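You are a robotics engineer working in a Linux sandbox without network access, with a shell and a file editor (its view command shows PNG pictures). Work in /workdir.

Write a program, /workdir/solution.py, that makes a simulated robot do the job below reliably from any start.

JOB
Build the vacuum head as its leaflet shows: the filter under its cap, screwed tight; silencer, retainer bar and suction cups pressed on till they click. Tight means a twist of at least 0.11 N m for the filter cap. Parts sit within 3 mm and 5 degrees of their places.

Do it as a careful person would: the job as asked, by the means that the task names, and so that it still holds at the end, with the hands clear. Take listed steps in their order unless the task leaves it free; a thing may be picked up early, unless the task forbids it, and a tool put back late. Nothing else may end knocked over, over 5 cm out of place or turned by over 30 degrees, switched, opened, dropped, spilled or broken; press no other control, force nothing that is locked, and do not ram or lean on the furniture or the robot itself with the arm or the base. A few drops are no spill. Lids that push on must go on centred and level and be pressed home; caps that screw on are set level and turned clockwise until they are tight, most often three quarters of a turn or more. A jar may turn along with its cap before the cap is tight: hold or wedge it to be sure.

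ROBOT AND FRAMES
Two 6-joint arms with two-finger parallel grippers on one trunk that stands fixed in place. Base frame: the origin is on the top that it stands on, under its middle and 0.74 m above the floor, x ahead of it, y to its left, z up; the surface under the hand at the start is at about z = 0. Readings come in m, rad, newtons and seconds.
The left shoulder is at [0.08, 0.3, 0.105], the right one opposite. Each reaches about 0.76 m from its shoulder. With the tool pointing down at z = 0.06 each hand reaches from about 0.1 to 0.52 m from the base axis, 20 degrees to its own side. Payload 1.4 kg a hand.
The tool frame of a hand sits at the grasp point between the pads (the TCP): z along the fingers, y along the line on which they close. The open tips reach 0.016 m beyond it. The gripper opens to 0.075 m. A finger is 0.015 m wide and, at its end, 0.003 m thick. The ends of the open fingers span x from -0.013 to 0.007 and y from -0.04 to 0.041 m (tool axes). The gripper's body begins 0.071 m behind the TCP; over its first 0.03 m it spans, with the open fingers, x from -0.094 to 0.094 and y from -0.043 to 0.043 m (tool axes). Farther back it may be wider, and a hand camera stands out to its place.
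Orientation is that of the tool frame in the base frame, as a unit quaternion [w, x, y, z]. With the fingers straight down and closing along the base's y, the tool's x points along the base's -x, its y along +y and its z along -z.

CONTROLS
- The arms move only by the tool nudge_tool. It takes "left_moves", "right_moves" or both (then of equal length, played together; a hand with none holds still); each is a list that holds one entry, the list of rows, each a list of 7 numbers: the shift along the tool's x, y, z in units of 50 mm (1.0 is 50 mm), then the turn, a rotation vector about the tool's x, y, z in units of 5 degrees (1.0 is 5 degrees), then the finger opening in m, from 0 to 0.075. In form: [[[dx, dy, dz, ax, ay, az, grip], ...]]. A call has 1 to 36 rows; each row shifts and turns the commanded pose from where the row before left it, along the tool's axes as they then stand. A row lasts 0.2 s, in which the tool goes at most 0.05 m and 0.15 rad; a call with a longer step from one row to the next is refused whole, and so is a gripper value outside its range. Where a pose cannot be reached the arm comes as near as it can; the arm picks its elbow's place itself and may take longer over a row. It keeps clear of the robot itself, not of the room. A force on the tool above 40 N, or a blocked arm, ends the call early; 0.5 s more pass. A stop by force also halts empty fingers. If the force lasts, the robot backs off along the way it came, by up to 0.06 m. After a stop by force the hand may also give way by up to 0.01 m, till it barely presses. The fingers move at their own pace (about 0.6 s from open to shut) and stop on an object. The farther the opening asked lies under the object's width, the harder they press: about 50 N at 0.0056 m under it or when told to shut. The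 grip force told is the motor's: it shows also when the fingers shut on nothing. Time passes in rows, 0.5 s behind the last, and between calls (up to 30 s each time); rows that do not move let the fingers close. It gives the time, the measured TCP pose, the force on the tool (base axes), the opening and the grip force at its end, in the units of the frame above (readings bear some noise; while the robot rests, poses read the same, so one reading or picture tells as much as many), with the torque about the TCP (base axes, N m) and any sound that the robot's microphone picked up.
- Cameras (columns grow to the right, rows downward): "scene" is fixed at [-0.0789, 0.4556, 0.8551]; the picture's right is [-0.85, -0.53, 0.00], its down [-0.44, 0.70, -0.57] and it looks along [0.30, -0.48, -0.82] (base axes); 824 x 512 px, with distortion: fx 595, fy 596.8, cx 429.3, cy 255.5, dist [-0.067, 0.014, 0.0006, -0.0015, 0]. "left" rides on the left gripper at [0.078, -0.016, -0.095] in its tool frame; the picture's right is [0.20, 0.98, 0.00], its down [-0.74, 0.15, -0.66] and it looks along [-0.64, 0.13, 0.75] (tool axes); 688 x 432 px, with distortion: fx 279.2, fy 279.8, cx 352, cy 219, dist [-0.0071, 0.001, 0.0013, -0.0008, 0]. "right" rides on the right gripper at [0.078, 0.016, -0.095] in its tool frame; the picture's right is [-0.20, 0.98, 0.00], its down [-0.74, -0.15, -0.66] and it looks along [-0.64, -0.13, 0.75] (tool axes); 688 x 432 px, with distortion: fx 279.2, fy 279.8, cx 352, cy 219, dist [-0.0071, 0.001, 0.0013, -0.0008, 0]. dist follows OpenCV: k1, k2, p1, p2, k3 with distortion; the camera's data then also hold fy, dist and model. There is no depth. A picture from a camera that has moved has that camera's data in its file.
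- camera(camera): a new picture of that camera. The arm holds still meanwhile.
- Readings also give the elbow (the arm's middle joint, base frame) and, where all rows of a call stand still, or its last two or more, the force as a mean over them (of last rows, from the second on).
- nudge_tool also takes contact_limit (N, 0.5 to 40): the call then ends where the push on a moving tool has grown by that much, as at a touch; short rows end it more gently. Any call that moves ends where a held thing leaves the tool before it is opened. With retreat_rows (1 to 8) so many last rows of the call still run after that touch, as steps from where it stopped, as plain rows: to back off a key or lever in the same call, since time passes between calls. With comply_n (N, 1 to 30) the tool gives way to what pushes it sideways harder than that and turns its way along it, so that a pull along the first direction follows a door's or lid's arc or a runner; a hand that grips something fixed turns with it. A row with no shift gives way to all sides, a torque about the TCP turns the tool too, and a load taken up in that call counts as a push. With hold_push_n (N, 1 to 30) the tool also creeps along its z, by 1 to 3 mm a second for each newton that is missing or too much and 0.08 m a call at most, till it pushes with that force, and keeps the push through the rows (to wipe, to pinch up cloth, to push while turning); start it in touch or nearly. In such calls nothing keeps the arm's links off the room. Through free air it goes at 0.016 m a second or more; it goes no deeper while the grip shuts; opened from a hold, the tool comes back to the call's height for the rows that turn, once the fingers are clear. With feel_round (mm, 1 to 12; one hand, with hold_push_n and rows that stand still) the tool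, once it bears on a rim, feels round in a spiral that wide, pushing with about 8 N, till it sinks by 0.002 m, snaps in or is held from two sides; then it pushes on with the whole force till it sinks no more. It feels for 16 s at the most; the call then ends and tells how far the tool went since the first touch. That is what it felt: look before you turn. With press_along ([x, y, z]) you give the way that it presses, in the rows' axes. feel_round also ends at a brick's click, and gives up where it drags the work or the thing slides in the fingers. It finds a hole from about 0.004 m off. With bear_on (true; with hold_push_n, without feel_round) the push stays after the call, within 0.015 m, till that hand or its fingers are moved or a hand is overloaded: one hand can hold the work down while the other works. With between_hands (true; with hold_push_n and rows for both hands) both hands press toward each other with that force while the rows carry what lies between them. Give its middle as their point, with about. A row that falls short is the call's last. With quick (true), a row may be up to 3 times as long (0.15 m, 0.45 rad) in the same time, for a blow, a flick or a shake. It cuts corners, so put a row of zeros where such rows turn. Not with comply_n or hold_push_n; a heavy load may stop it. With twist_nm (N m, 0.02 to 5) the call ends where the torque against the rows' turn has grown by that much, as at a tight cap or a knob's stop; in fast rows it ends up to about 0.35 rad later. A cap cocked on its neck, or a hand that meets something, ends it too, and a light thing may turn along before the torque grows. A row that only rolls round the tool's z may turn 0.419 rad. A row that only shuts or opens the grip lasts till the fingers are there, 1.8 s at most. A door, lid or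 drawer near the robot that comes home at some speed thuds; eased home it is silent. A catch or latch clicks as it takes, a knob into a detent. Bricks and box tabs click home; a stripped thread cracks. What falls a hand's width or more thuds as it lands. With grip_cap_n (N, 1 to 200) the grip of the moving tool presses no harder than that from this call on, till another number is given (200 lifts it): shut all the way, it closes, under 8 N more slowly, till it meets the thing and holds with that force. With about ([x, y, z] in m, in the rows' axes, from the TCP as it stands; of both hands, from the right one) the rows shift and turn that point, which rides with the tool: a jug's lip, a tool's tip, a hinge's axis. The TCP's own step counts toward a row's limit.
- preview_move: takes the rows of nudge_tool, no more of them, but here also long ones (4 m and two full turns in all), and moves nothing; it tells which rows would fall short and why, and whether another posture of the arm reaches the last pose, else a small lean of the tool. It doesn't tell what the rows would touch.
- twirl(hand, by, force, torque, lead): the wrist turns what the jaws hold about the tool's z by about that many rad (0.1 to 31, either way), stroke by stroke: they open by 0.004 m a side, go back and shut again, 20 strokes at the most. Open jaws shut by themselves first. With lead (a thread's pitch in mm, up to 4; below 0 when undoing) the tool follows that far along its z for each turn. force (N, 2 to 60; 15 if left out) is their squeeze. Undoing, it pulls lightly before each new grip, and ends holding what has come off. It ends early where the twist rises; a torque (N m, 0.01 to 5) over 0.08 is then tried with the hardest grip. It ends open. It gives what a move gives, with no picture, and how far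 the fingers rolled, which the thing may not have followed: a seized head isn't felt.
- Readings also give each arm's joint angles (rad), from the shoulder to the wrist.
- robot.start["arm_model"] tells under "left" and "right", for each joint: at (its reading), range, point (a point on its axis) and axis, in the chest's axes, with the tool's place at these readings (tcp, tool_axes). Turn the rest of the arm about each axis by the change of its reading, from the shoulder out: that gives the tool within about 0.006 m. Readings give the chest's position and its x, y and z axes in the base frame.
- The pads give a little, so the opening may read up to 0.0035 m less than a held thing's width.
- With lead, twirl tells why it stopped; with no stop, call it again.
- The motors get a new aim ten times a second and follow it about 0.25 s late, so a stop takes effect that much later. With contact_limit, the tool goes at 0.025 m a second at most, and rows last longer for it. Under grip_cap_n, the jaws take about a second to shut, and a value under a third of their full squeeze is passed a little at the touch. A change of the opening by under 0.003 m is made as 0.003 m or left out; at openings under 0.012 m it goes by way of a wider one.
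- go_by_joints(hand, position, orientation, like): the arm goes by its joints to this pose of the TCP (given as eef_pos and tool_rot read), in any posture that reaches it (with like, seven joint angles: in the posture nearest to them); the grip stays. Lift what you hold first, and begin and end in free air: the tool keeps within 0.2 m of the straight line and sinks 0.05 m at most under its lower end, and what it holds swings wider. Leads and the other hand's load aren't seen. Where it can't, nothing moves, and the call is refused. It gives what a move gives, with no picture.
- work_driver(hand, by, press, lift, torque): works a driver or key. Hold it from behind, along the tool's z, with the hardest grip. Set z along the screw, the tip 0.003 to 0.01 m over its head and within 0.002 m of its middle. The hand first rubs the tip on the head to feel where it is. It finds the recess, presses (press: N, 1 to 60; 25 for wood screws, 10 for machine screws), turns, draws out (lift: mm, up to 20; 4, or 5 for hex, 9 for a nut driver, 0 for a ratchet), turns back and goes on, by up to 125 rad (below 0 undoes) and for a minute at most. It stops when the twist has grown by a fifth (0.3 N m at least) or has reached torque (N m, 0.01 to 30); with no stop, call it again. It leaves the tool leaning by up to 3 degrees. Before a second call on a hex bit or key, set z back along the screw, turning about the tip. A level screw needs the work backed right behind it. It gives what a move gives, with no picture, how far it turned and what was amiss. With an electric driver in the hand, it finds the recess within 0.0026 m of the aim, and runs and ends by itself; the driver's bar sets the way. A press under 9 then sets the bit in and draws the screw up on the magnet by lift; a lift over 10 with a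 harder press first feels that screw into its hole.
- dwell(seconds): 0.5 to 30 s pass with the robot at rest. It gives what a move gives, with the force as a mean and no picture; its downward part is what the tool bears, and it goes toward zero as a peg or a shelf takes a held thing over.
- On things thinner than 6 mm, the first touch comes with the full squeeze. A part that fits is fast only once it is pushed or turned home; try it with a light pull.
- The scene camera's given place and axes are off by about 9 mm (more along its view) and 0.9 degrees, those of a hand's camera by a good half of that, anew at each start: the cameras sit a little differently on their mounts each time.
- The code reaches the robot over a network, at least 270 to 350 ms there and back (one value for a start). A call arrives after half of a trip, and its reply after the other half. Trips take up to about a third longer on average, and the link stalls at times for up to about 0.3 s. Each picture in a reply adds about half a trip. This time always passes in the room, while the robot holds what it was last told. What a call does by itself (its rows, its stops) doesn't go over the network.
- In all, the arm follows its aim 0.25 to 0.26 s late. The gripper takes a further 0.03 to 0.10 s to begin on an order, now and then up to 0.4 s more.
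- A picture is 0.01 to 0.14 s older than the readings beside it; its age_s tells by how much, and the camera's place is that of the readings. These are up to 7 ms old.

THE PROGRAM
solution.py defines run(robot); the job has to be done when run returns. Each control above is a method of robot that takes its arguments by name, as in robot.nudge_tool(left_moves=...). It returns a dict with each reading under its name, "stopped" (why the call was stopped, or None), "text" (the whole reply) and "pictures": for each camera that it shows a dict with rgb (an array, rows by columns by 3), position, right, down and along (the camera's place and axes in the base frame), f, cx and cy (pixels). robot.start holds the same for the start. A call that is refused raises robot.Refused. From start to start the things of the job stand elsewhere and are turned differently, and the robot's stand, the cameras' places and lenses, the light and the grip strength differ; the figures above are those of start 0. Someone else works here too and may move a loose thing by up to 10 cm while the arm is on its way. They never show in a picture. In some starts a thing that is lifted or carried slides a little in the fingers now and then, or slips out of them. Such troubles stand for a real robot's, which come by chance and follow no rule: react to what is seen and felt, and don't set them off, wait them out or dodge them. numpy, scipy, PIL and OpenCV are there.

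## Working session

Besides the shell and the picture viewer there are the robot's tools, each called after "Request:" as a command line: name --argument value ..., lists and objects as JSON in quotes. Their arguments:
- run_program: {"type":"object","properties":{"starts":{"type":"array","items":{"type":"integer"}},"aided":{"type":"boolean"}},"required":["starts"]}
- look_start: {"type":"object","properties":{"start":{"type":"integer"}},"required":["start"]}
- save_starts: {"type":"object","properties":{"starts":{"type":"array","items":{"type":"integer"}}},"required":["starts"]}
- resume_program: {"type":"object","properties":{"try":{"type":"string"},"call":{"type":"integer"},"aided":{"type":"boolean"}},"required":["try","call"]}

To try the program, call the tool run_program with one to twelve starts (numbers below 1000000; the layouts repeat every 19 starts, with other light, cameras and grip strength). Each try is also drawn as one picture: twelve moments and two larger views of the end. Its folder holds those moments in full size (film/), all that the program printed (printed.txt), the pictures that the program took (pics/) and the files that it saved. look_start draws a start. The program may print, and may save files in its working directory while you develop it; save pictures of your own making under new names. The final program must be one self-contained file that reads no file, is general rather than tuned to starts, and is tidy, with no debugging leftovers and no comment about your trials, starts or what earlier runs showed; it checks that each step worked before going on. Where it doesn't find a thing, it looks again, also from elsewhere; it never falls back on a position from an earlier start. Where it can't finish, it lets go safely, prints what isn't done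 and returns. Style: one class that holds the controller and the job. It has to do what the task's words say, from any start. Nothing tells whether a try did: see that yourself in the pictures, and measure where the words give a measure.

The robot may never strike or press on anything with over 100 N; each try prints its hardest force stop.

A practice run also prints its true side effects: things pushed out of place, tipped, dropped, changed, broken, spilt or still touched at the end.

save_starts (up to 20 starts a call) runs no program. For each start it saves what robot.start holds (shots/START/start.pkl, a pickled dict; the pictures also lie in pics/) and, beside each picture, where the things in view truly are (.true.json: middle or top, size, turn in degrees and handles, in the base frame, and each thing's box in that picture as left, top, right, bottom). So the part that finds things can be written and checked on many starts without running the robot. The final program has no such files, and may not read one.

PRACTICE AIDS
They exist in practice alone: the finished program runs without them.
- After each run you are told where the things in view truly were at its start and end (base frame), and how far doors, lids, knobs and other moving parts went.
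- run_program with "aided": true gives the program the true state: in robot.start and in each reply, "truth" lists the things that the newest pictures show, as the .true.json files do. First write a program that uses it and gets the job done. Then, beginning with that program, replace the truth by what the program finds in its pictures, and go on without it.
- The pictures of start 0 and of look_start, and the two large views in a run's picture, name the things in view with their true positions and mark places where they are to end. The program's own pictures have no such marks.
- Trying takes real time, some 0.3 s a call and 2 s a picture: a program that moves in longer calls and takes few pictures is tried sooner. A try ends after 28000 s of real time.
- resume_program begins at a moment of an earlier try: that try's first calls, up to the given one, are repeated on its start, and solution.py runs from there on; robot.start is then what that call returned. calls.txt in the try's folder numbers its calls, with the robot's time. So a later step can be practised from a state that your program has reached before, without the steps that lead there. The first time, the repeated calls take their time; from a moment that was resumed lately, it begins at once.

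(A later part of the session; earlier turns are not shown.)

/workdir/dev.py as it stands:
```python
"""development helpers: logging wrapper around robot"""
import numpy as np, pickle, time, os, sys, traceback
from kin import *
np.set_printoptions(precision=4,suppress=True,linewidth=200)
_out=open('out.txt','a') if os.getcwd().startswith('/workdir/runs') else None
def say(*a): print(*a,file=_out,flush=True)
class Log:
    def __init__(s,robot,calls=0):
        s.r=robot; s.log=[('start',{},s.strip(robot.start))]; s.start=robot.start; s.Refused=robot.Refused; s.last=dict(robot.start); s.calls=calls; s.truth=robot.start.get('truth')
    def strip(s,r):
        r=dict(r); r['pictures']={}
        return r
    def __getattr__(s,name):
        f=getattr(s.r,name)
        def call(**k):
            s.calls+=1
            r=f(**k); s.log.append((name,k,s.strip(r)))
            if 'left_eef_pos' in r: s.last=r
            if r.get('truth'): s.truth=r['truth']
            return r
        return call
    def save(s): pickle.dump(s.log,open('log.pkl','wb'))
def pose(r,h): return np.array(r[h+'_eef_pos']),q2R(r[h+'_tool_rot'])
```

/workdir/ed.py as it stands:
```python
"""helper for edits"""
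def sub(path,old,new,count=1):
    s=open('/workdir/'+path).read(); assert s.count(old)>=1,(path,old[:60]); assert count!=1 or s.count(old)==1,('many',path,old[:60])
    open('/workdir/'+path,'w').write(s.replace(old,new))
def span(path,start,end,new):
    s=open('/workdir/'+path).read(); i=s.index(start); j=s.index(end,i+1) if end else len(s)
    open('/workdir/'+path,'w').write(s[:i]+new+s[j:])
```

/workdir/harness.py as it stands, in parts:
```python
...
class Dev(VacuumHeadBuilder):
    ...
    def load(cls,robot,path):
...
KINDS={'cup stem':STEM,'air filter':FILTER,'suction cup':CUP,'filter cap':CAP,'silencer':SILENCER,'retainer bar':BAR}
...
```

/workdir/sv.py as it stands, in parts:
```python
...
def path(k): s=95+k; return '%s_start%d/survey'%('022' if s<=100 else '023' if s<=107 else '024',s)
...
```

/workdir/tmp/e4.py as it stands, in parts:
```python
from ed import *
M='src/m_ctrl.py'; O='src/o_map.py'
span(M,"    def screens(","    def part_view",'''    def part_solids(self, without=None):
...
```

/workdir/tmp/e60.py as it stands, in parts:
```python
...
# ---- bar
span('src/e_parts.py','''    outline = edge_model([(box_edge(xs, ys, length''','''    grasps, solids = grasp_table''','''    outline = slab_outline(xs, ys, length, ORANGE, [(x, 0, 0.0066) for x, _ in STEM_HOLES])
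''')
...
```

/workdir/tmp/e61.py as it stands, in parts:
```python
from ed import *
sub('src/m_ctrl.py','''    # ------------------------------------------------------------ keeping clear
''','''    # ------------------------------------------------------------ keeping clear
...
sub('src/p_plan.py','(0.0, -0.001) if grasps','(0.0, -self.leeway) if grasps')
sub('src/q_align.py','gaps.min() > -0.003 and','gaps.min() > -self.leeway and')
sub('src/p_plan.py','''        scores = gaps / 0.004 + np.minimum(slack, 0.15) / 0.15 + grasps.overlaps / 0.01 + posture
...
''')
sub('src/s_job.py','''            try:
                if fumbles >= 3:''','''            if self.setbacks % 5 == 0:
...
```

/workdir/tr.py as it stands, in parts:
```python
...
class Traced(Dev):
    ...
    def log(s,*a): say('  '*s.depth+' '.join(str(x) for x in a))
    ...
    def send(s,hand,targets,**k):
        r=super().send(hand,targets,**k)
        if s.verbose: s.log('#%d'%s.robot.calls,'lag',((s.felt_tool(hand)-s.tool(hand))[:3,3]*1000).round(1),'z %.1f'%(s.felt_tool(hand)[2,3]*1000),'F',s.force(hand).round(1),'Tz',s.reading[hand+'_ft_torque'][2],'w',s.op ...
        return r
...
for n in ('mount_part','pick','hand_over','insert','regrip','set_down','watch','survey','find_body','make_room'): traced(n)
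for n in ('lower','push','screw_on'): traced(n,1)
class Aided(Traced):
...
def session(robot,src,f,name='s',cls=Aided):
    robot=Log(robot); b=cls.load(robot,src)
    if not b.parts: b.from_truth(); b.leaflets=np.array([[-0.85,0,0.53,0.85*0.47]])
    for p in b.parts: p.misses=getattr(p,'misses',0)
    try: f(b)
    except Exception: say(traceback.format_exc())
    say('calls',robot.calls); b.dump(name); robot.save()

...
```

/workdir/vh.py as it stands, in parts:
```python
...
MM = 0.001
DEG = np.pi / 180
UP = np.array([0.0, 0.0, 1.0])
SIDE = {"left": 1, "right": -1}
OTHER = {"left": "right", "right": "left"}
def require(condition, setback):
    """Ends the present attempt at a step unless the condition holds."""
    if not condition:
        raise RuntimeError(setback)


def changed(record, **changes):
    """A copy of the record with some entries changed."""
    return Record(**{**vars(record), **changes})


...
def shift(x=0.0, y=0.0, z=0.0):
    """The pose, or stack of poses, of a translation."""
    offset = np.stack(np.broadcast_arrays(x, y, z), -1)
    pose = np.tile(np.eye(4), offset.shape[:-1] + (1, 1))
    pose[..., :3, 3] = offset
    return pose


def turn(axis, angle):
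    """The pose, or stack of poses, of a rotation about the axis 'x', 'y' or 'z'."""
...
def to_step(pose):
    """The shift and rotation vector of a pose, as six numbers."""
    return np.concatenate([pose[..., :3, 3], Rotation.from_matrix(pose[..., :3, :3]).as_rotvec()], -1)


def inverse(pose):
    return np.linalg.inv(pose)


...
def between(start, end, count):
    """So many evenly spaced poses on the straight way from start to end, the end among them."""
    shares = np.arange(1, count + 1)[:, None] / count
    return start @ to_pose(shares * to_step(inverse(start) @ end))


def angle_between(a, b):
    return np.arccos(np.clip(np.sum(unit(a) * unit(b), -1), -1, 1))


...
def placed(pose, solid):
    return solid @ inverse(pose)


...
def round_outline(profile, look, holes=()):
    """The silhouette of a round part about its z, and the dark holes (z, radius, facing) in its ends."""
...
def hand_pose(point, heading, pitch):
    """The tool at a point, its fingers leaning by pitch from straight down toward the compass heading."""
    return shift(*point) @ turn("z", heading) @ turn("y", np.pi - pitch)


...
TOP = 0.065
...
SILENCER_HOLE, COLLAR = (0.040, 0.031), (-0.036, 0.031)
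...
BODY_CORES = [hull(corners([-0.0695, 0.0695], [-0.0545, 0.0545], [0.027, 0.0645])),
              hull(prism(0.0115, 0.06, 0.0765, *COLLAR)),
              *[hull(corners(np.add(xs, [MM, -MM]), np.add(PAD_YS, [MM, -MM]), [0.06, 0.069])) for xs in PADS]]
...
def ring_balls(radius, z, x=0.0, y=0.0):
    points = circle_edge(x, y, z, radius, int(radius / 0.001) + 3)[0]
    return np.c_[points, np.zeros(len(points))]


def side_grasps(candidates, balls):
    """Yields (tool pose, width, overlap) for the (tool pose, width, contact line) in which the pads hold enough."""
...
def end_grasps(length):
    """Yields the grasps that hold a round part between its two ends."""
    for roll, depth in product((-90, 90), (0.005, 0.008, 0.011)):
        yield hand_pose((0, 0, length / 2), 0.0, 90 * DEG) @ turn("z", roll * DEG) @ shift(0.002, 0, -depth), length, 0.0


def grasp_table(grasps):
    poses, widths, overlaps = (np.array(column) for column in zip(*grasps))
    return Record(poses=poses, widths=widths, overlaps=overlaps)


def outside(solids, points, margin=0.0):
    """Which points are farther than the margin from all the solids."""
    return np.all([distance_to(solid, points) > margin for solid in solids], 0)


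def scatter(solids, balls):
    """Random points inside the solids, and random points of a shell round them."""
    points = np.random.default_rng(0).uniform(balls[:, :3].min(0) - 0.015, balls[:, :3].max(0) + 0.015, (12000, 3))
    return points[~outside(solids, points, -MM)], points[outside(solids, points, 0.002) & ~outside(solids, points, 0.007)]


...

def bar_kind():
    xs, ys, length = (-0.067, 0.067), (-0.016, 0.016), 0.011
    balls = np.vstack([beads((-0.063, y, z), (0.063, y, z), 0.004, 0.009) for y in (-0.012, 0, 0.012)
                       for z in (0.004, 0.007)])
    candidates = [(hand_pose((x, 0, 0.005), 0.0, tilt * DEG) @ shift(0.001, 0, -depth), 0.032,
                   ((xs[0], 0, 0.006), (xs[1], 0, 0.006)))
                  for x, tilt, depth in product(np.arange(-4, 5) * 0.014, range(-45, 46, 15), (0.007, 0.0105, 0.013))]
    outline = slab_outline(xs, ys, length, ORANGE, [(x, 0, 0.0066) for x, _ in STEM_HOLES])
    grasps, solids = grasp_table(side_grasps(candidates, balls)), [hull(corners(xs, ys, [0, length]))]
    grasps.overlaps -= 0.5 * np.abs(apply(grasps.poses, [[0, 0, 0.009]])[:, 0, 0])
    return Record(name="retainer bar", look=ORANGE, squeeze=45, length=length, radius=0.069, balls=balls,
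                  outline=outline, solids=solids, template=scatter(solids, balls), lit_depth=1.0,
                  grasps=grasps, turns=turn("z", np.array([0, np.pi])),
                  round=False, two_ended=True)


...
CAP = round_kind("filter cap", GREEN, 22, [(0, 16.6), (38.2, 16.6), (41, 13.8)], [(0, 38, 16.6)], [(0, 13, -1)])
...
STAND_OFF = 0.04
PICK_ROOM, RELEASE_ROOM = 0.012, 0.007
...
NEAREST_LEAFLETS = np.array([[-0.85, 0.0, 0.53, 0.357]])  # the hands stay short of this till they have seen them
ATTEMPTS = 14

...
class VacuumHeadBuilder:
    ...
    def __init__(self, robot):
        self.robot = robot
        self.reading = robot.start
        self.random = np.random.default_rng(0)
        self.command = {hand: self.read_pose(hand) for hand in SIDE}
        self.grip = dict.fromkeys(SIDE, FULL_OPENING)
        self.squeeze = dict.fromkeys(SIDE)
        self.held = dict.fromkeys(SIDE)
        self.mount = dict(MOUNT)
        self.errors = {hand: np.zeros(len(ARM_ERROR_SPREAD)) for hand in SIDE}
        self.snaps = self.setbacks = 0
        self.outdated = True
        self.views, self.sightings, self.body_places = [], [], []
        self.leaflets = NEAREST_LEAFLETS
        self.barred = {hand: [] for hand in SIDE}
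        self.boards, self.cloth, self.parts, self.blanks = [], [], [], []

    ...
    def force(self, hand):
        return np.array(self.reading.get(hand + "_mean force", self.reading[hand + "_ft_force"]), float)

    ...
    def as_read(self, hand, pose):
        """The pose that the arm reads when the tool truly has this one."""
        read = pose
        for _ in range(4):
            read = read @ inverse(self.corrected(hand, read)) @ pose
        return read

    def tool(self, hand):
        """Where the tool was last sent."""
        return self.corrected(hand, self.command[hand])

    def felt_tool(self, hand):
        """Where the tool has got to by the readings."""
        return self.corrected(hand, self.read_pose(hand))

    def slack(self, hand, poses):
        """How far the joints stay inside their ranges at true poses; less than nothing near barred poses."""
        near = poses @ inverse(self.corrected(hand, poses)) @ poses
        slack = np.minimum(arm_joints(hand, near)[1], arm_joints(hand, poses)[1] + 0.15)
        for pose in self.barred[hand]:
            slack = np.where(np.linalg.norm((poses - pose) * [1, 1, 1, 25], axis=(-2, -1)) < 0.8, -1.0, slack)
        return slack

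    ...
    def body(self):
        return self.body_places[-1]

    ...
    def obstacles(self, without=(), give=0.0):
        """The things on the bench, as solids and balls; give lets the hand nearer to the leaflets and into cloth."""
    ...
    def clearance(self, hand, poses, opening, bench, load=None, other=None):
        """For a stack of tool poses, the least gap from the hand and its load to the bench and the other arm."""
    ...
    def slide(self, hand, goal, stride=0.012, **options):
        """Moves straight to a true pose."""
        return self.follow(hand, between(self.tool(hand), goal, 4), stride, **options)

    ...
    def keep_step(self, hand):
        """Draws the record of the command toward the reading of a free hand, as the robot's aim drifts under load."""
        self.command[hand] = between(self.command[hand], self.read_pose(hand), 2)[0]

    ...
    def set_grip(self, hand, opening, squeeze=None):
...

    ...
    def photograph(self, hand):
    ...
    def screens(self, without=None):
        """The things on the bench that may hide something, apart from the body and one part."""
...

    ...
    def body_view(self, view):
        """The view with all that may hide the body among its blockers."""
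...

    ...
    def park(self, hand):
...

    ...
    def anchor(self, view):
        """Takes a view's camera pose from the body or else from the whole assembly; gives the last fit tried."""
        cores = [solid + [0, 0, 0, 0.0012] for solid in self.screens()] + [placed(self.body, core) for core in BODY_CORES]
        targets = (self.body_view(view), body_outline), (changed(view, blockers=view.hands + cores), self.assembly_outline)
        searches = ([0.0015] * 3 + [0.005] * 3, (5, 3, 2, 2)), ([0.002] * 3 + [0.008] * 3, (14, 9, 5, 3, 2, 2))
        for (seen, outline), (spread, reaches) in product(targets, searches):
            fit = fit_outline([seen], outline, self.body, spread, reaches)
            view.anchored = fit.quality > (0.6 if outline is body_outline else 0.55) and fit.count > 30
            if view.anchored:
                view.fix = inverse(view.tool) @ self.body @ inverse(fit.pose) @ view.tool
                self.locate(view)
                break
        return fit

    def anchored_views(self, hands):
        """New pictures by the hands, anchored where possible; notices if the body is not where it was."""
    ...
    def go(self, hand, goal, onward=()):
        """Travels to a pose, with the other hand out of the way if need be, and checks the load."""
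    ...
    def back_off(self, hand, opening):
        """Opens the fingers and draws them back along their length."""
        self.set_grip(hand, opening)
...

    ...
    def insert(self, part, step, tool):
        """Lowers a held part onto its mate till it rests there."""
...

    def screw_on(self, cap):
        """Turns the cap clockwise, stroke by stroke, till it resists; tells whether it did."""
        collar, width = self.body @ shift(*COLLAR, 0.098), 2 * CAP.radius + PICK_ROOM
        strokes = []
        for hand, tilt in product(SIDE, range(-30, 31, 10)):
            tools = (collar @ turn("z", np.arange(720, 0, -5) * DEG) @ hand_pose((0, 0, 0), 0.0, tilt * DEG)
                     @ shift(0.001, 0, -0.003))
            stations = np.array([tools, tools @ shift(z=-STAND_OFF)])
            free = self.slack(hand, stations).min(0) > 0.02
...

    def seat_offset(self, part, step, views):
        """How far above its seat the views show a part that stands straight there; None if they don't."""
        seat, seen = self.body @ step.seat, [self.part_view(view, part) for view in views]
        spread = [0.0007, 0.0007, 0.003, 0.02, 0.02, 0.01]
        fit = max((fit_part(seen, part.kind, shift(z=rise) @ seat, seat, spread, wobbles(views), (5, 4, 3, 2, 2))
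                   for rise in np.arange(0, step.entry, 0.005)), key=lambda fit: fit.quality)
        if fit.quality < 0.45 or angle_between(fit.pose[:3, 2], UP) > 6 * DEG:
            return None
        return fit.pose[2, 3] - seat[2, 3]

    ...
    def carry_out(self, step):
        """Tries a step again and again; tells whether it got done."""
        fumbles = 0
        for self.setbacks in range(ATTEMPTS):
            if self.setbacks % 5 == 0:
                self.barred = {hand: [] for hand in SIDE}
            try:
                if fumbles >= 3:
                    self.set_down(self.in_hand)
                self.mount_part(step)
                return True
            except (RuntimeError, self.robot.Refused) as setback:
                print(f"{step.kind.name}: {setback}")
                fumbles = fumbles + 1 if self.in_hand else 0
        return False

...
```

```bash
cd /workdir; export OMP_NUM_THREADS=1; for r in runs/032_*; do echo $r $(grep -A1 'torque grew' $r/out.txt | grep -o 'Tz [-0-9.]*' | tr '\n' ' ') $(grep -o 'stopped in row [0-9]* ([a-z]* hand): the torque' $r/out.txt | grep -o 'row [0-9]*' | tr '\n' ' '); done; cat > t59.py <<'EOF'
"""final tilts and places"""
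from harness import *
import glob
for f in sorted(sum((glob.glob('runs/%s_*/log.pkl'%r) for r in sys.argv[1:]),[])):
    L=pickle.load(open(f,'rb')); T=[r['truth'] for n,k,r in L if r.get('truth')][-1]
    print(f[5:-8],[(t['name'][-4:],t['tilt']) for t in T if t['name'] in KINDS and t['tilt'] not in (0,180)],len([t for t in T if t['name'] in KINDS]))
print([t for t in T if t['name']=='filter cap'])
EOF
python3 t59.py 031 032; awk 'length>120' vh.py | cut -c1-200; grep -c '' vh.py
```

```text
runs/032_start0 Tz -0.22 Tz -0.09 row 12 row 3
runs/032_start1 Tz -0.11 Tz -0.09 row 12 row 3
runs/032_start14 Tz -0.11 Tz -0.13 row 32 row 3
runs/032_start15 Tz -0.04 Tz -0.06 row 19 row 2
runs/032_start18 Tz -0.13 Tz -0.18 row 17 row 3
runs/032_start3 Tz -0.16 Tz -0.1 row 11 row 3
runs/032_start4 Tz -0.12 Tz -0.12 row 26 row 3
runs/032_start5 Tz -0.14 Tz -0.13 row 11 row 3
runs/032_start7 Tz -0.1 Tz -0.14 row 36 row 3
031_start11 [(' cup', 1)] 12
031_start12 [(' cup', 1), (' cup', 1)] 12
031_start13 [] 12
031_start14 [] 11
031_start15 [('stem', 3), ('stem', 3), ('stem', 3), ('stem', 3), ('lter', 3), (' bar', 3), (' cup', 1), (' cup', 2), (' cup', 4), (' cup', 2), (' cap', 3), ('ncer', 3)] 12
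031_start16 [(' cup', 1)] 12
031_start17 [] 12
031_start18 [(' cup', 2), (' cup', 89), (' cup', 1)] 11
031_start8 [] 12
032_start0 [] 12
032_start1 [] 12
032_start14 [] 12
032_start15 [(' cup', 1)] 12
032_start18 [(' cup', 3)] 12
032_start3 [(' cup', 1), (' cup', 1)] 12
032_start4 [] 12
032_start5 [(' cup', 1)] 12
032_start7 [(' cup', 1)] 11
[{'name': 'filter cap', 'centre': [0.301, -0.042, 0.086], 'size': [0.034, 0.034, 0.041], 'yaw': 148.0, 'tilt': 0, 'foot_top_z': [0.065, 0.106]}]
        yield hand_pose((0, 0, length / 2), 0.0, 90 * DEG) @ turn("z", roll * DEG) @ shift(0.002, 0, -depth), length, 0.0
    return points[~outside(solids, points, -MM)], points[outside(solids, points, 0.002) & ~outside(solids, points, 0.007)]
    return Record(name=name, look=look, squeeze=squeeze, length=length, radius=profile[:, 1].max(), balls=balls, solids=solids,
                  grasps=grasp_table([*side_grasps(candidates, balls), *end_grasps(length)]), turns=turn("z", np.arange(24) * 15 * DEG),
                     ring_balls(0.008, 0.018, 0.064, 0.032) + [0, 0, 0, 0.0025], [[*pin, 0.012, 0.0035] for pin in PINS]]),
SEARCH_SHIFTS = [(0, 0, 0), (0, 0, 0.02), (0, 0, TOP), (-0.14, 0.12, 0), (-0.14, -0.12, 0)]  # table, shirts, body, edges
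        return list(pivot @ turn("z", np.array([-0.012, -0.012, -0.006, 0])) @ inverse(pivot) @ self.as_read(hand, goal))
        cores = [solid + [0, 0, 0, 0.0012] for solid in self.screens()] + [placed(self.body, core) for core in BODY_CORES]
        targets = (self.body_view(view), body_outline), (changed(view, blockers=view.hands + cores), self.assembly_outline)
        """Brings a held part to a pose, depth above its seat, till the hands' pictures show it there; gives its pose."""
2039
```

```bash
cd /workdir; grep '=== step 2' runs/032_start15/out.txt; awk '/screw_on/,/=== step 2/' runs/032_start15/out.txt | cut -c1-130 | tail -22; cat > solution.py <<'EOF'
import sys; sys.path.insert(0,'/workdir')
from tr import *
class X(Traced):
    n=0
    def follow(s,hand,poses,stride=0.04,rest=1,ending=(),**o):
        if 'twist_nm' not in o: return super().follow(hand,poses,stride,rest,ending,**o)
        s.n+=1
        if s.n>1: return True
        v=s.verbose; s.verbose=0
        def yaw():
            s.photograph(hand); return [t['yaw'] for t in s.robot.truth if t['name']=='filter cap']
        P=s.tool(hand); F=s.felt_tool(hand); c=s.body@shift(*COLLAR)
        for k in range(0,26):
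            T=c@turn('z',-0.008*k)@inverse(c)@P
            s.send(hand,np.array([s.as_read(hand,T)]*4))
            a=to_step(s.felt_tool(hand)@inverse(F))[5]
            s.log(k,'cmd %.3f felt %.3f'%(-0.008*k,a),s.reading[hand+'_ft_torque'],s.force(hand),yaw(),s.reading[hand+'_joint angles'][-1])
            if abs(s.reading[hand+'_ft_torque'][2])>0.4: break
        s.verbose=v
        return True
def f(b):
    b.depth=0; b.verbose=0
    b.screw_on([p for p in b.parts if p.kind is CAP][0])
def run(robot): session(robot,'032_start15/s2',f,cls=X)
EOF
```

```text
=== step 2 silencer call 220
    #200 lag [ 0.2 -0.  -0.4] z 98.2 F [-0.6  0.6  0.1] Tz 0.0 w 0.0333
    #201 lag [-0.2 -0.3 -0.4] z 98.2 F [ 0.1  0.2 -0.1] Tz 0.03 w 0.0331
    #202 lag [-1.3 -0.6 -0.4] z 98.3 F [ 0.5 -0.3 -0.4] Tz 0.0 w 0.045
    #203 lag [-0.7 -0.9  0. ] z 98.3 F [ 0.  -1.3 -0.3] Tz -0.02 w 0.045
    #204 lag [-0.6 -0.4  0.2] z 98.4 F [-0.2  0.5  0.2] Tz 0.02 w 0.045
    #205 lag [-0.6 -0.8  0.2] z 98.4 F [-0.2  0.5  0.1] Tz 0.03 w 0.0329
    #206 !! [] stopped in row 19 (left hand): the torque grew by the amount asked; the commanded pose is now the measured one
    #206 lag [0. 0. 0.] z 98.2 F [0.3 1.1 0.4] Tz -0.04 w 0.0329
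    #207 lag [0.1 0.1 0. ] z 98.2 F [ 0.4 -0.1  0.1] Tz 0.05 w 0.0448
    #208 lag [0.  0.3 1. ] z 99.0 F [ 0.  -0.4  0.8] Tz 0.02 w 0.0448
    #209 lag [-1.  -0.4  0.1] z 98.0 F [0.9 0.3 1.7] Tz -0.02 w 0.0448
    #210 lag [-0.3 -0.5  0. ] z 98.0 F [-0.   0.2  0.3] Tz 0.04 w 0.0329
    #211 !! [] stopped in row 2 (left hand): the torque grew by the amount asked; the commanded pose is now the measured one
    #211 lag [0. 0. 0.] z 97.9 F [-0.2 -0.2 -0.2] Tz -0.06 w 0.0333
    #212 lag [0.5 0.4 0. ] z 97.9 F [ 0.2 -0.7  0.3] Tz -0.01 w 0.045
    #213 lag [0.4 0.2 0.4] z 98.4 F [0.1 0.1 0.9] Tz -0.01 w 0.045
    #214 lag [0.4 0.3 0.4] z 98.4 F [ 1.5  0.2 -0.1] Tz -0.01 w 0.045
    #215 lag [0.4 0.3 0.4] z 98.4 F [ 0.6 -0.3  0.5] Tz -0.01 w 0.045
    #216 lag [-0.1  0.9  0.3] z 138.3 F [ 0.  -0.5 -0.2] Tz -0.01 w 0.045
  #216 t466 cpu68 watch right filter cap L1
  seat offset -0.0004 [True, True] q ['q0.87/116', 'q0.84/118', 'q0.82/119', 'q0.42/132', 'q0.36/128', 'q0.27/131', 'q0.21/133'] t
=== step 2 silencer call 220
```

Request:
resume_program --try "032_start15" --call 220 --aided true

```text
start 15: the program ran to its end; ended at 553 s after 63 calls; force stops 0; side effects: none; picture: runs/033_start15/film.png
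truly, at the start (base frame, m): vacuum head body middle [0.206, 0.128, 0.039], turned 88.0 degrees; cup stem middle [0.293, 0.245, 0.027], turned -165.0 degrees; cup stem middle [0.303, 0.466, 0.027], turned -93.0 degrees; cup stem middle [0.221, 0.253, 0.027], turned 71.0 degrees; air filter middle [0.25, -0.065, 0.025], turned -163.0 degrees; retainer bar middle [0.275, 0.36, 0.02], turned -90.0 degrees; suction cup middle [0.127, -0.003, 0.012], turned -127.0 degrees; suction cup middle [0.246, -0.024, 0.02], turned 139.0 degrees; suction cup middle [0.304, 0.0, 0.012], turned 151.0 degrees; suction cup middle [0.332, -0.153, 0.012], turned -50.0 degrees; filter cap middle [0.236, -0.146, 0.025], turned -177.0 degrees; silencer middle [0.272, -0.184, 0.032], turned 90.0 degrees; teal t-shirt middle [0.315, -0.381, 0.011], its own corners (two of the hem, then the upper outer ends) [[0.435, -0.357, 0.013], [0.433, -0.422, 0.009], [0.347, -0.451, 0.009], [0.348, -0.308, 0.011]], the middle of its top edge [0.44, -0.378, 0.008], 28% lying open; box leaflet middle [0.571, -0.312, 0.133], turned -90.0 degrees; stem board middle [0.24, 0.36, 0.013], turned -90.0 degrees; vacuum head leaflet middle [0.571, 0.12, 0.133], turned -90.0 degrees
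truly, at the end (base frame, m): vacuum head body middle [0.206, 0.128, 0.039], turned 88.0 degrees; cup stem middle [0.212, 0.432, 0.037], turned 90.0 degrees; cup stem middle [0.293, 0.245, 0.027], turned -165.0 degrees; cup stem middle [0.303, 0.466, 0.027], turned -93.0 degrees; cup stem middle [0.221, 0.253, 0.027], turned 71.0 degrees; retainer bar middle [0.275, 0.36, 0.02], turned -90.0 degrees; suction cup middle [0.127, -0.003, 0.012], turned -127.0 degrees; suction cup middle [0.246, -0.024, 0.02], turned 139.0 degrees; suction cup middle [0.304, 0.0, 0.012], turned 151.0 degrees; filter cap middle [0.174, 0.093, 0.086], turned -41.0 degrees; teal t-shirt middle [0.315, -0.381, 0.011], its own corners (two of the hem, then the upper outer ends) [[0.435, -0.357, 0.013], [0.433, -0.422, 0.009], [0.347, -0.451, 0.009], [0.348, -0.308, 0.011]], the middle of its top edge [0.44, -0.378, 0.008], 28% lying open; cup board middle [0.24, -0.12, 0.01], turned -90.0 degrees; stem board middle [0.24, 0.36, 0.013], turned -90.0 degrees; box leaflet middle [0.571, -0.312, 0.133], turned -90.0 degrees; vacuum head leaflet middle [0.571, 0.12, 0.133], turned -90.0 degrees
```

```bash
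cd /workdir; cut -c1-160 runs/033_start15/out.txt | head -50; python3 - <<'EOF'
import pickle
L=pickle.load(open('runs/032_start15/log.pkl','rb'))
for c in (200,206,211): print(c,L[c][2]['text'][:900],'\n')
EOF
```

```text
#220 t474 cpu2 screw_on filter cap
  #222 lag [ 0.4 -1.4 -1.7] z 168.3 F [ 1.2 -0.1  1.2] Tz 0.01 w 0.075
  #223 lag [0.1 0.8 0.6] z 138.6 F [ 0.3  0.2 -0. ] Tz -0.01 w 0.045
  #225 lag [ 0.   1.3 -0.8] z 140.2 F [-0.2 -1.4  0.8] Tz -0.02 w 0.045
  #227 lag [0.3 0.2 1.1] z 102.6 F [0.4 0.1 0.5] Tz 0.05 w 0.045
  #228 lag [-0.7  0.4  0.8] z 102.3 F [-0.7  0.9  0.1] Tz 0.03 w 0.0331
  0 cmd -0.000 felt 0.000 [-0.28, -0.25, 0.0] [-1.55  1.96 -0.1 ] [-39.0] 2.009
  1 cmd -0.008 felt 0.000 [-0.14, -0.2, 0.03] [-1.71  1.59  0.04] [-39.0] 2.007
  2 cmd -0.016 felt 0.000 [0.01, -0.01, 0.06] [ 0.26 -0.41  2.09] [-39.0] 2.005
  3 cmd -0.024 felt -0.007 [-0.29, -0.23, 0.17] [-2.56  2.7   1.36] [-39.0] 1.995
  4 cmd -0.032 felt -0.012 [0.01, -0.16, 0.17] [-0.98 -0.26  1.77] [-39.0] 1.991
  5 cmd -0.040 felt -0.021 [0.04, -0.09, 0.15] [-0.36 -0.33  4.83] [-40.0] 1.979
  6 cmd -0.048 felt -0.028 [0.18, 0.05, 0.17] [-0.18 -0.12  4.83] [-40.0] 1.977
  7 cmd -0.056 felt -0.035 [0.13, 0.06, 0.1] [0.72 0.02 4.57] [-40.0] 1.97
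  8 cmd -0.064 felt -0.044 [-0.15, -0.13, 0.16] [-1.8   1.38  0.27] [-41.0] 1.96
  9 cmd -0.072 felt -0.047 [-0.11, -0.15, 0.21] [-1.59  0.04 -0.11] [-41.0] 1.955
  10 cmd -0.080 felt -0.048 [-0.24, -0.27, 0.28] [-2.46  1.75  0.03] [-41.0] 1.953
  11 cmd -0.088 felt -0.051 [-0.16, -0.29, 0.32] [-2.18  1.79  2.48] [-41.0] 1.948
  12 cmd -0.096 felt -0.057 [-0.24, -0.33, 0.3] [-3.09  1.61  0.01] [-41.0] 1.941
  13 cmd -0.104 felt -0.064 [-0.02, -0.15, 0.34] [-1.73  0.54  1.11] [-41.0] 1.936
  14 cmd -0.112 felt -0.074 [-0.28, -0.31, 0.39] [-2.63  1.82 -0.03] [-41.0] 1.929
  15 cmd -0.120 felt -0.076 [-0.16, -0.26, 0.35] [-2.56  0.94  0.09] [-41.0] 1.925
  16 cmd -0.128 felt -0.085 [-0.03, -0.12, 0.34] [-1.31 -0.1   0.89] [-41.0] 1.915
  17 cmd -0.136 felt -0.094 [-0.27, -0.45, 0.39] [-3.4   0.75 -0.05] [-41.0] 1.897
  18 cmd -0.144 felt -0.107 [-0.05, -0.12, 0.33] [-1.59  0.37  0.74] [-41.0] 1.887
  19 cmd -0.152 felt -0.110 [-0.13, -0.28, 0.32] [-1.04  0.51  0.68] [-41.0] 1.887
  20 cmd -0.160 felt -0.125 [-0.26, -0.39, 0.39] [-2.64  2.28  0.23] [-41.0] 1.873
  21 cmd -0.168 felt -0.128 [-0.03, -0.12, 0.29] [-0.9   0.36  1.53] [-41.0] 1.869
  22 cmd -0.176 felt -0.137 [-0.3, -0.43, 0.42] [-3.37  1.61  0.23] [-41.0] 1.857
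  #275 lag [ 1.6 -0.7  1.3] z 102.8 F [-0.7  0.1 -0.9] Tz 0.02 w 0.0452
  #276 lag [ 2.3 -0.7  0.6] z 102.1 F [ 0.4 -0.2  0.7] Tz 0.01 w 0.0452
  #277 lag [ 0.7 -0.7  1. ] z 102.5 F [ 0.9 -0.6 -0.7] Tz -0.01 w 0.0452
  #278 lag [-0.2  1.1  0.8] z 102.3 F [0.4 0.3 0.9] Tz 0.02 w 0.0329
  #279 lag [-0.3  1.   0.5] z 102.0 F [ 0.4 -0.5  0.3] Tz 0.02 w 0.0448
  #280 lag [-0.3  1.   0.5] z 102.0 F [ 0.4 -0.3  0.4] Tz 0.04 w 0.0448
  #281 lag [-0.3  1.   0.5] z 102.0 F [0.5 0.8 0.4] Tz -0.02 w 0.0448
  #282 lag [-0.3  1.   0.5] z 102.0 F [ 0.3 -0.2  0.5] Tz 0.02 w 0.0448
  #283 lag [ 1.5 -1.4 -0.9] z 140.6 F [-0.9  0.9 -0.7] Tz 0.03 w 0.0448
calls 283
200 time: 426.3
left_eef_pos: [0.1704, 0.0791, 0.1033]
left_tool_rot: [-0.004, -0.512, 0.858, -0.029]
left_ft_force: [-2.0, 2.0, 0.1]
left_mean force: [-0.63, 0.62, 0.07]
left_ft_torque: [-0.2, -0.27, 0.0]
left_gripper_width: 0.0333
left_gripper_force: 20.4
left_joint angles: [0.935, -0.23, 0.0, 2.122, 1.194, 1.557, 2.011]
left_elbow: [0.036, 0.3321, 0.3622]
right_eef_pos: [0.2193, -0.4268, 0.1679]
right_tool_rot: [0.071, 0.17, 0.983, -0.018]
right_ft_force: [0.1, 0.1, 0.5]
right_mean force: [0.01, -0.01, 0.1]
right_ft_torque: [-0.01, 0.02, 0.02]
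right_gripper_width: 0.075
right_gripper_force: 0.0
right_joint angles: [-0.637, -0.216, 0.0, 1.831, 1.384, 1.539, -0.291]
right_elbow: [0.031, -0.278, 0.363]
left joints allow a turn about the tool's z of: [4.363, 0.0]
chest position: [0.0001, 0.0, 0.1051]
chest axes: [[1.0, 0.0, 0.0], [0.0, 1.0, 0.0], [0.0, 0.0, 1.0]] 

206 time: 450.2
left_eef_pos: [0.1642, 0.0796, 0.0999]
left_tool_rot: [0.016, 0.24, 0.97, -0.024]
left_ft_force: [0.3, 1.1, 0.4]
left_ft_torque: [-0.12, 0.12, -0.04]
left_gripper_width: 0.0329
left_gripper_force: 18.8
left_joint angles: [1.028, -0.014, 0.0, 1.934, 1.166, 1.56, 0.543]
left_elbow: [0.068, 0.286, 0.3688]
right_eef_pos: [0.2193, -0.4268, 0.1679]
right_tool_rot: [0.071, 0.17, 0.983, -0.018]
right_ft_force: [-0.8, -1.3, -0.4]
right_ft_torque: [0.01, 0.06, 0.01]
right_gripper_width: 0.075
right_gripper_force: 0.1
right_joint angles: [-0.635, -0.216, 0.0, 1.831, 1.384, 1.539, -0.291]
right_elbow: [0.031, -0.278, 0.363]
left joints allow a turn about the tool's z of: [2.793, -1.571]
chest position: [0.0001, 0.0, 0.1051]
chest axes: [[1.0, 0.0, 0.0], [0.0, 1.0, 0.0], [0.0, 0.0, 1.0]]
stopped in row 19 (left hand): the torque grew by the amount asked; the commanded pose is now the meas 

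211 time: 459.9
left_eef_pos: [0.1698, 0.0783, 0.103]
left_tool_rot: [-0.007, -0.504, 0.863, -0.031]
left_ft_force: [-0.2, -0.2, -0.2]
left_ft_torque: [-0.02, -0.05, -0.06]
left_gripper_width: 0.0333
left_gripper_force: 19.3
left_joint angles: [0.934, -0.229, 0.0, 2.124, 1.189, 1.55, 1.991]
left_elbow: [0.0361, 0.332, 0.3619]
right_eef_pos: [0.2193, -0.4268, 0.1679]
right_tool_rot: [0.071, 0.17, 0.983, -0.018]
right_ft_force: [0.3, 0.3, 0.0]
right_ft_torque: [0.01, -0.03, -0.02]
right_gripper_width: 0.075
right_gripper_force: 0.0
right_joint angles: [-0.635, -0.216, 0.0, 1.831, 1.384, 1.539, -0.291]
right_elbow: [0.031, -0.278, 0.363]
left joints allow a turn about the tool's z of: [4.363, 0.0]
chest position: [0.0001, 0.0, 0.1051]
chest axes: [[1.0, 0.0, 0.0], [0.0, 1.0, 0.0], [0.0, 0.0, 1.0]]
stopped in row 2 (left hand): the torque grew by the amount asked; the commanded pose is now the m 
```

```bash
cd /workdir; cat > tmp/e62.py <<'EOF'
from ed import *
span('src/s_job.py','''    def screw_on(self, cap):''','''    def seat_offset''','''    def choose_stroke(self, cap, opening):
        """The hand that can turn the cap farthest in one go, and its poses in steps of 5 degrees."""
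        collar, strokes = self.body @ shift(*COLLAR, 0.098), []
        for hand, tilt in product(SIDE, range(-30, 31, 10)):
            tools = (collar @ turn("z", np.arange(720, 0, -5) * DEG) @ hand_pose((0, 0, 0), 0.0, tilt * DEG)
                     @ shift(0.001, 0, -0.003))
            free = self.slack(hand, np.array([tools, tools @ shift(z=-STAND_OFF)])).min(0) > 0.02
            free[free] = self.clearance(hand, tools[free], opening, self.obstacles([cap])) > 0.006
            runs = np.flatnonzero(np.diff(np.r_[0, free, 0])).reshape(-1, 2)
            strokes += [(min(end - first, 36) - abs(tilt) / 5, hand, tools[first:end][:42])
                        for first, end in runs if end - first > 4]
        require(strokes, "no hand can turn it")
        return max(strokes, key=lambda choice: choice[0])[1:]

    def screw_on(self, cap):
        """Turns the cap clockwise, stroke by stroke, till it resists, and tightens it; tells whether it got tight."""
        opening = 2 * CAP.radius + PICK_ROOM
        hand, stroke = self.choose_stroke(cap, opening)
        self.park(OTHER[hand])
        self.set_grip(hand, opening)
        self.go(hand, stroke[0] @ shift(z=-STAND_OFF), stroke[::3])
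        stroke = shift(*(self.tool(hand) - self.anchored_views([hand])[0].tool)[:3, 3]) @ stroke
        turns, resisted, tight = 0.0, False, False
        while turns < 5:
            self.slide(hand, stroke[0], 0.006)
            self.set_grip(hand, 0.0, CAP.squeeze)
            if not CAP.radius < self.opening(hand) < 2 * CAP.radius + 0.004:
                break
            tight = resisted and self.tighten(hand, stroke)
            if tight:
                break
            resisted = not resisted and self.follow(hand, stroke, 0.016, twist_nm=0.17)
            reached = np.linalg.norm(stroke - self.tool(hand), axis=(1, 2)).argmin()
            turns += reached / 72
            self.set_grip(hand, opening)
            stroke = shift(z=-0.001 * reached / 72) @ stroke
            self.follow(hand, stroke[reached::-1], 0.022)
            self.keep_step(hand)
        self.back_off(hand, opening)
        return tight

    def tighten(self, hand, stroke):
        """Creeps on till the cap bears the full twist, as a stop by torque would jerk it loose again."""
        twists = [0.0]
        for tool in between(stroke[0], stroke[4], 28):
            self.slide(hand, tool, rest=2)
            twists.append(self.reading[hand + "_ft_torque"][2])
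            if min(twists[-2:]) > CAP_TWIST:
                return True
        return False

''')
sub('src/m_ctrl.py','''ATTEMPTS = 14''','''CAP_TWIST = 0.22  # N m as read, which leaves well over 0.11 after the joints' friction
ATTEMPTS = 14''')
sub('src/s_job.py','''            except (RuntimeError, self.robot.Refused) as setback:''','''            except (RuntimeError, ValueError, self.robot.Refused) as setback:''')
# ---- long lines
sub('src/e_parts.py','''        yield hand_pose((0, 0, length / 2), 0.0, 90 * DEG) @ turn("z", roll * DEG) @ shift(0.002, 0, -depth), length, 0.0
''','''        pose = hand_pose((0, 0, length / 2), 0.0, 90 * DEG) @ turn("z", roll * DEG) @ shift(0.002, 0, -depth)
        yield pose, length, 0.0
''')
sub('src/e_parts.py','''    return points[~outside(solids, points, -MM)], points[outside(solids, points, 0.002) & ~outside(solids, points, 0.007)]
''','''    shell = outside(solids, points, 0.002) & ~outside(solids, points, 0.007)
    return points[~outside(solids, points, -MM)], points[shell]
''')
span('src/e_parts.py','''    return Record(name=name, look=look''','''def bar_kind''','''    outline = round_outline(profile, look, [(z * MM, radius * MM, facing) for z, radius, facing in holes])
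    return Record(name=name, look=look, squeeze=squeeze, length=length, radius=profile[:, 1].max(), balls=balls,
                  outline=outline, solids=solids, template=scatter(solids, balls), lit_depth=lit_depth,
                  grasps=grasp_table([*side_grasps(candidates, balls), *end_grasps(length)]),
                  turns=turn("z", np.arange(24) * 15 * DEG), round=True, two_ended=two_ended)


''')
sub('src/e_parts.py','''                  grasps=grasps, turns=turn("z", np.array([0, np.pi])),
                  round=False, two_ended=True)''','''                  grasps=grasps, turns=turn("z", np.array([0, np.pi])), round=False, two_ended=True)''')
sub('src/e_parts.py','''ring_balls(0.008, 0.018, 0.064, 0.032) + [0, 0, 0, 0.0025], [[*pin''','''ring_balls(0.008, 0.018, 0.064, 0.032) + [0, 0, 0, 0.0025],
                     [[*pin''')
sub('src/m_ctrl.py','''SEARCH_SHIFTS = [(0, 0, 0), (0, 0, 0.02), (0, 0, TOP), (-0.14, 0.12, 0), (-0.14, -0.12, 0)]  # table, shirts, body, edges
''','''SEARCH_SHIFTS = [(0, 0, 0), (0, 0, 0.02), (0, 0, TOP),  # on the table, on the shirts, on the body
                 (-0.14, 0.12, 0), (-0.14, -0.12, 0)]  # in the near corners
''')
sub('src/m_ctrl.py','''        return list(pivot @ turn("z", np.array([-0.012, -0.012, -0.006, 0])) @ inverse(pivot) @ self.as_read(hand, goal))
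''','''        swings = turn("z", np.array([-0.012, -0.012, -0.006, 0]))
        return list(pivot @ swings @ inverse(pivot) @ self.as_read(hand, goal))
''')
span('src/q_align.py','''        cores = [solid + [0, 0, 0, 0.0012]''','''        searches =''','''        cores = [solid + [0, 0, 0, 0.0012] for solid in self.screens()]
        cores += [placed(self.body, core) for core in BODY_CORES]
        targets = [(self.body_view(view), body_outline),
                   (changed(view, blockers=view.hands + cores), self.assembly_outline)]
''')
sub('src/q_align.py','''till the hands' pictures show it there; gives its pose.''','''till the pictures show it there; gives its pose.''')
sub('src/o_map.py','''        self.outdated = True

''','''        self.outdated = True
''')
sub('tr.py',"for n in ('lower','push','screw_on')","for n in ('lower','push','screw_on','tighten')")
EOF
PYTHONPATH=. python3 tmp/e62.py && python3 build.py && awk 'length>120' vh.py; grep -n -B3 -A3 'choosing grasps\|lining up\|picking and\|def look_from' vh.py | cut -c1-120; python3 -m pyflakes vh.py 2>&1 | head; python3 -m pycodestyle --max-line-length=120 vh.py 2>&1 | head
```

```text
1364-        for view in self.views:
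1365-            self.locate(view)
1366-
1367:    def look_from(self, hand, poses):
1368-        """Takes a picture from the first of the poses to which there is a way, and keeps it; None if there is none
1369-        if not any(self.travel(hand, pose) for pose in poses):
1370-            return None
--
1492-        self.parts = [other for other in self.parts if other is not part]
1493-        self.outdated = True
1494-
1495:    # ------------------------------------------------------------ choosing grasps
1496-
1497-    def grasp_scores(self, hand, part, pose, rise, room, grasps=None, give=0.0):
1498-        """Rates the tool at each (turn, grasp) of a part with this pose, which is also raised by rise.
--
1606-                        yield places[k], pose, width
1607-                        break
1608-
1609:    # ------------------------------------------------------------ lining up
1610-
1611-    def assembly_outline(self, eye):
1612-        """The edges of the body and of all that is mounted on it."""
--
1707-            self.follow(hand, [shift(z=0.005) @ tool], 0.01, rest=0, ending=self.swing_in(hand, shift(z=0.005) @ to
1708-                        + list(self.as_read(hand, shift(z=np.array([0.0025, 0, 0])) @ tool)))
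1709-
1710:    # ------------------------------------------------------------ picking and carrying
1711-
1712-    def go(self, hand, goal, onward=()):
1713-        """Travels to a pose, with the other hand out of the way if need be, and checks the load."""
python3.13: No module named pyflakes
python3.13: No module named pycodestyle
```

```bash
cd /workdir; cat > tmp/e63.py <<'EOF'
from ed import *
sub('src/s_job.py','''        turns, resisted, tight = 0.0, False, False
        while turns < 5:
            self.slide(hand, stroke[0], 0.006)
            self.set_grip(hand, 0.0, CAP.squeeze)
''','''        resisted = tight = False
        for strokes in range(20):
            self.slide(hand, stroke[0], 0.006)
            self.set_grip(hand, 0.0, CAP.squeeze + strokes // 2)
''')
sub('src/s_job.py','''            turns += reached / 72
''','')
EOF
PYTHONPATH=. python3 tmp/e63.py && python3 build.py && printf "import sys; sys.path.insert(0,'/workdir')\nfrom tr import *\ndef run(robot): full(robot)\n" > solution.py; rm -rf tmp/src_034; cp -r src tmp/src_034; export OMP_NUM_THREADS=1; python3 - <<'EOF'
from harness import *
for r in ('032_start14','032_start1','032_start18','032_start15'):
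    b=Dev.load(None,r+'/s2'); h,s=b.choose_stroke([p for p in b.parts if p.kind is CAP][0],0.045); print(r,h,len(s),np.degrees(angle_between(s[0][:3,2],-UP)))
EOF
```

```text
032_start14 right 38 9.999999999999975
032_start1 left 42 0.0
032_start18 left 41 0.0
032_start15 left 34 0.0
```

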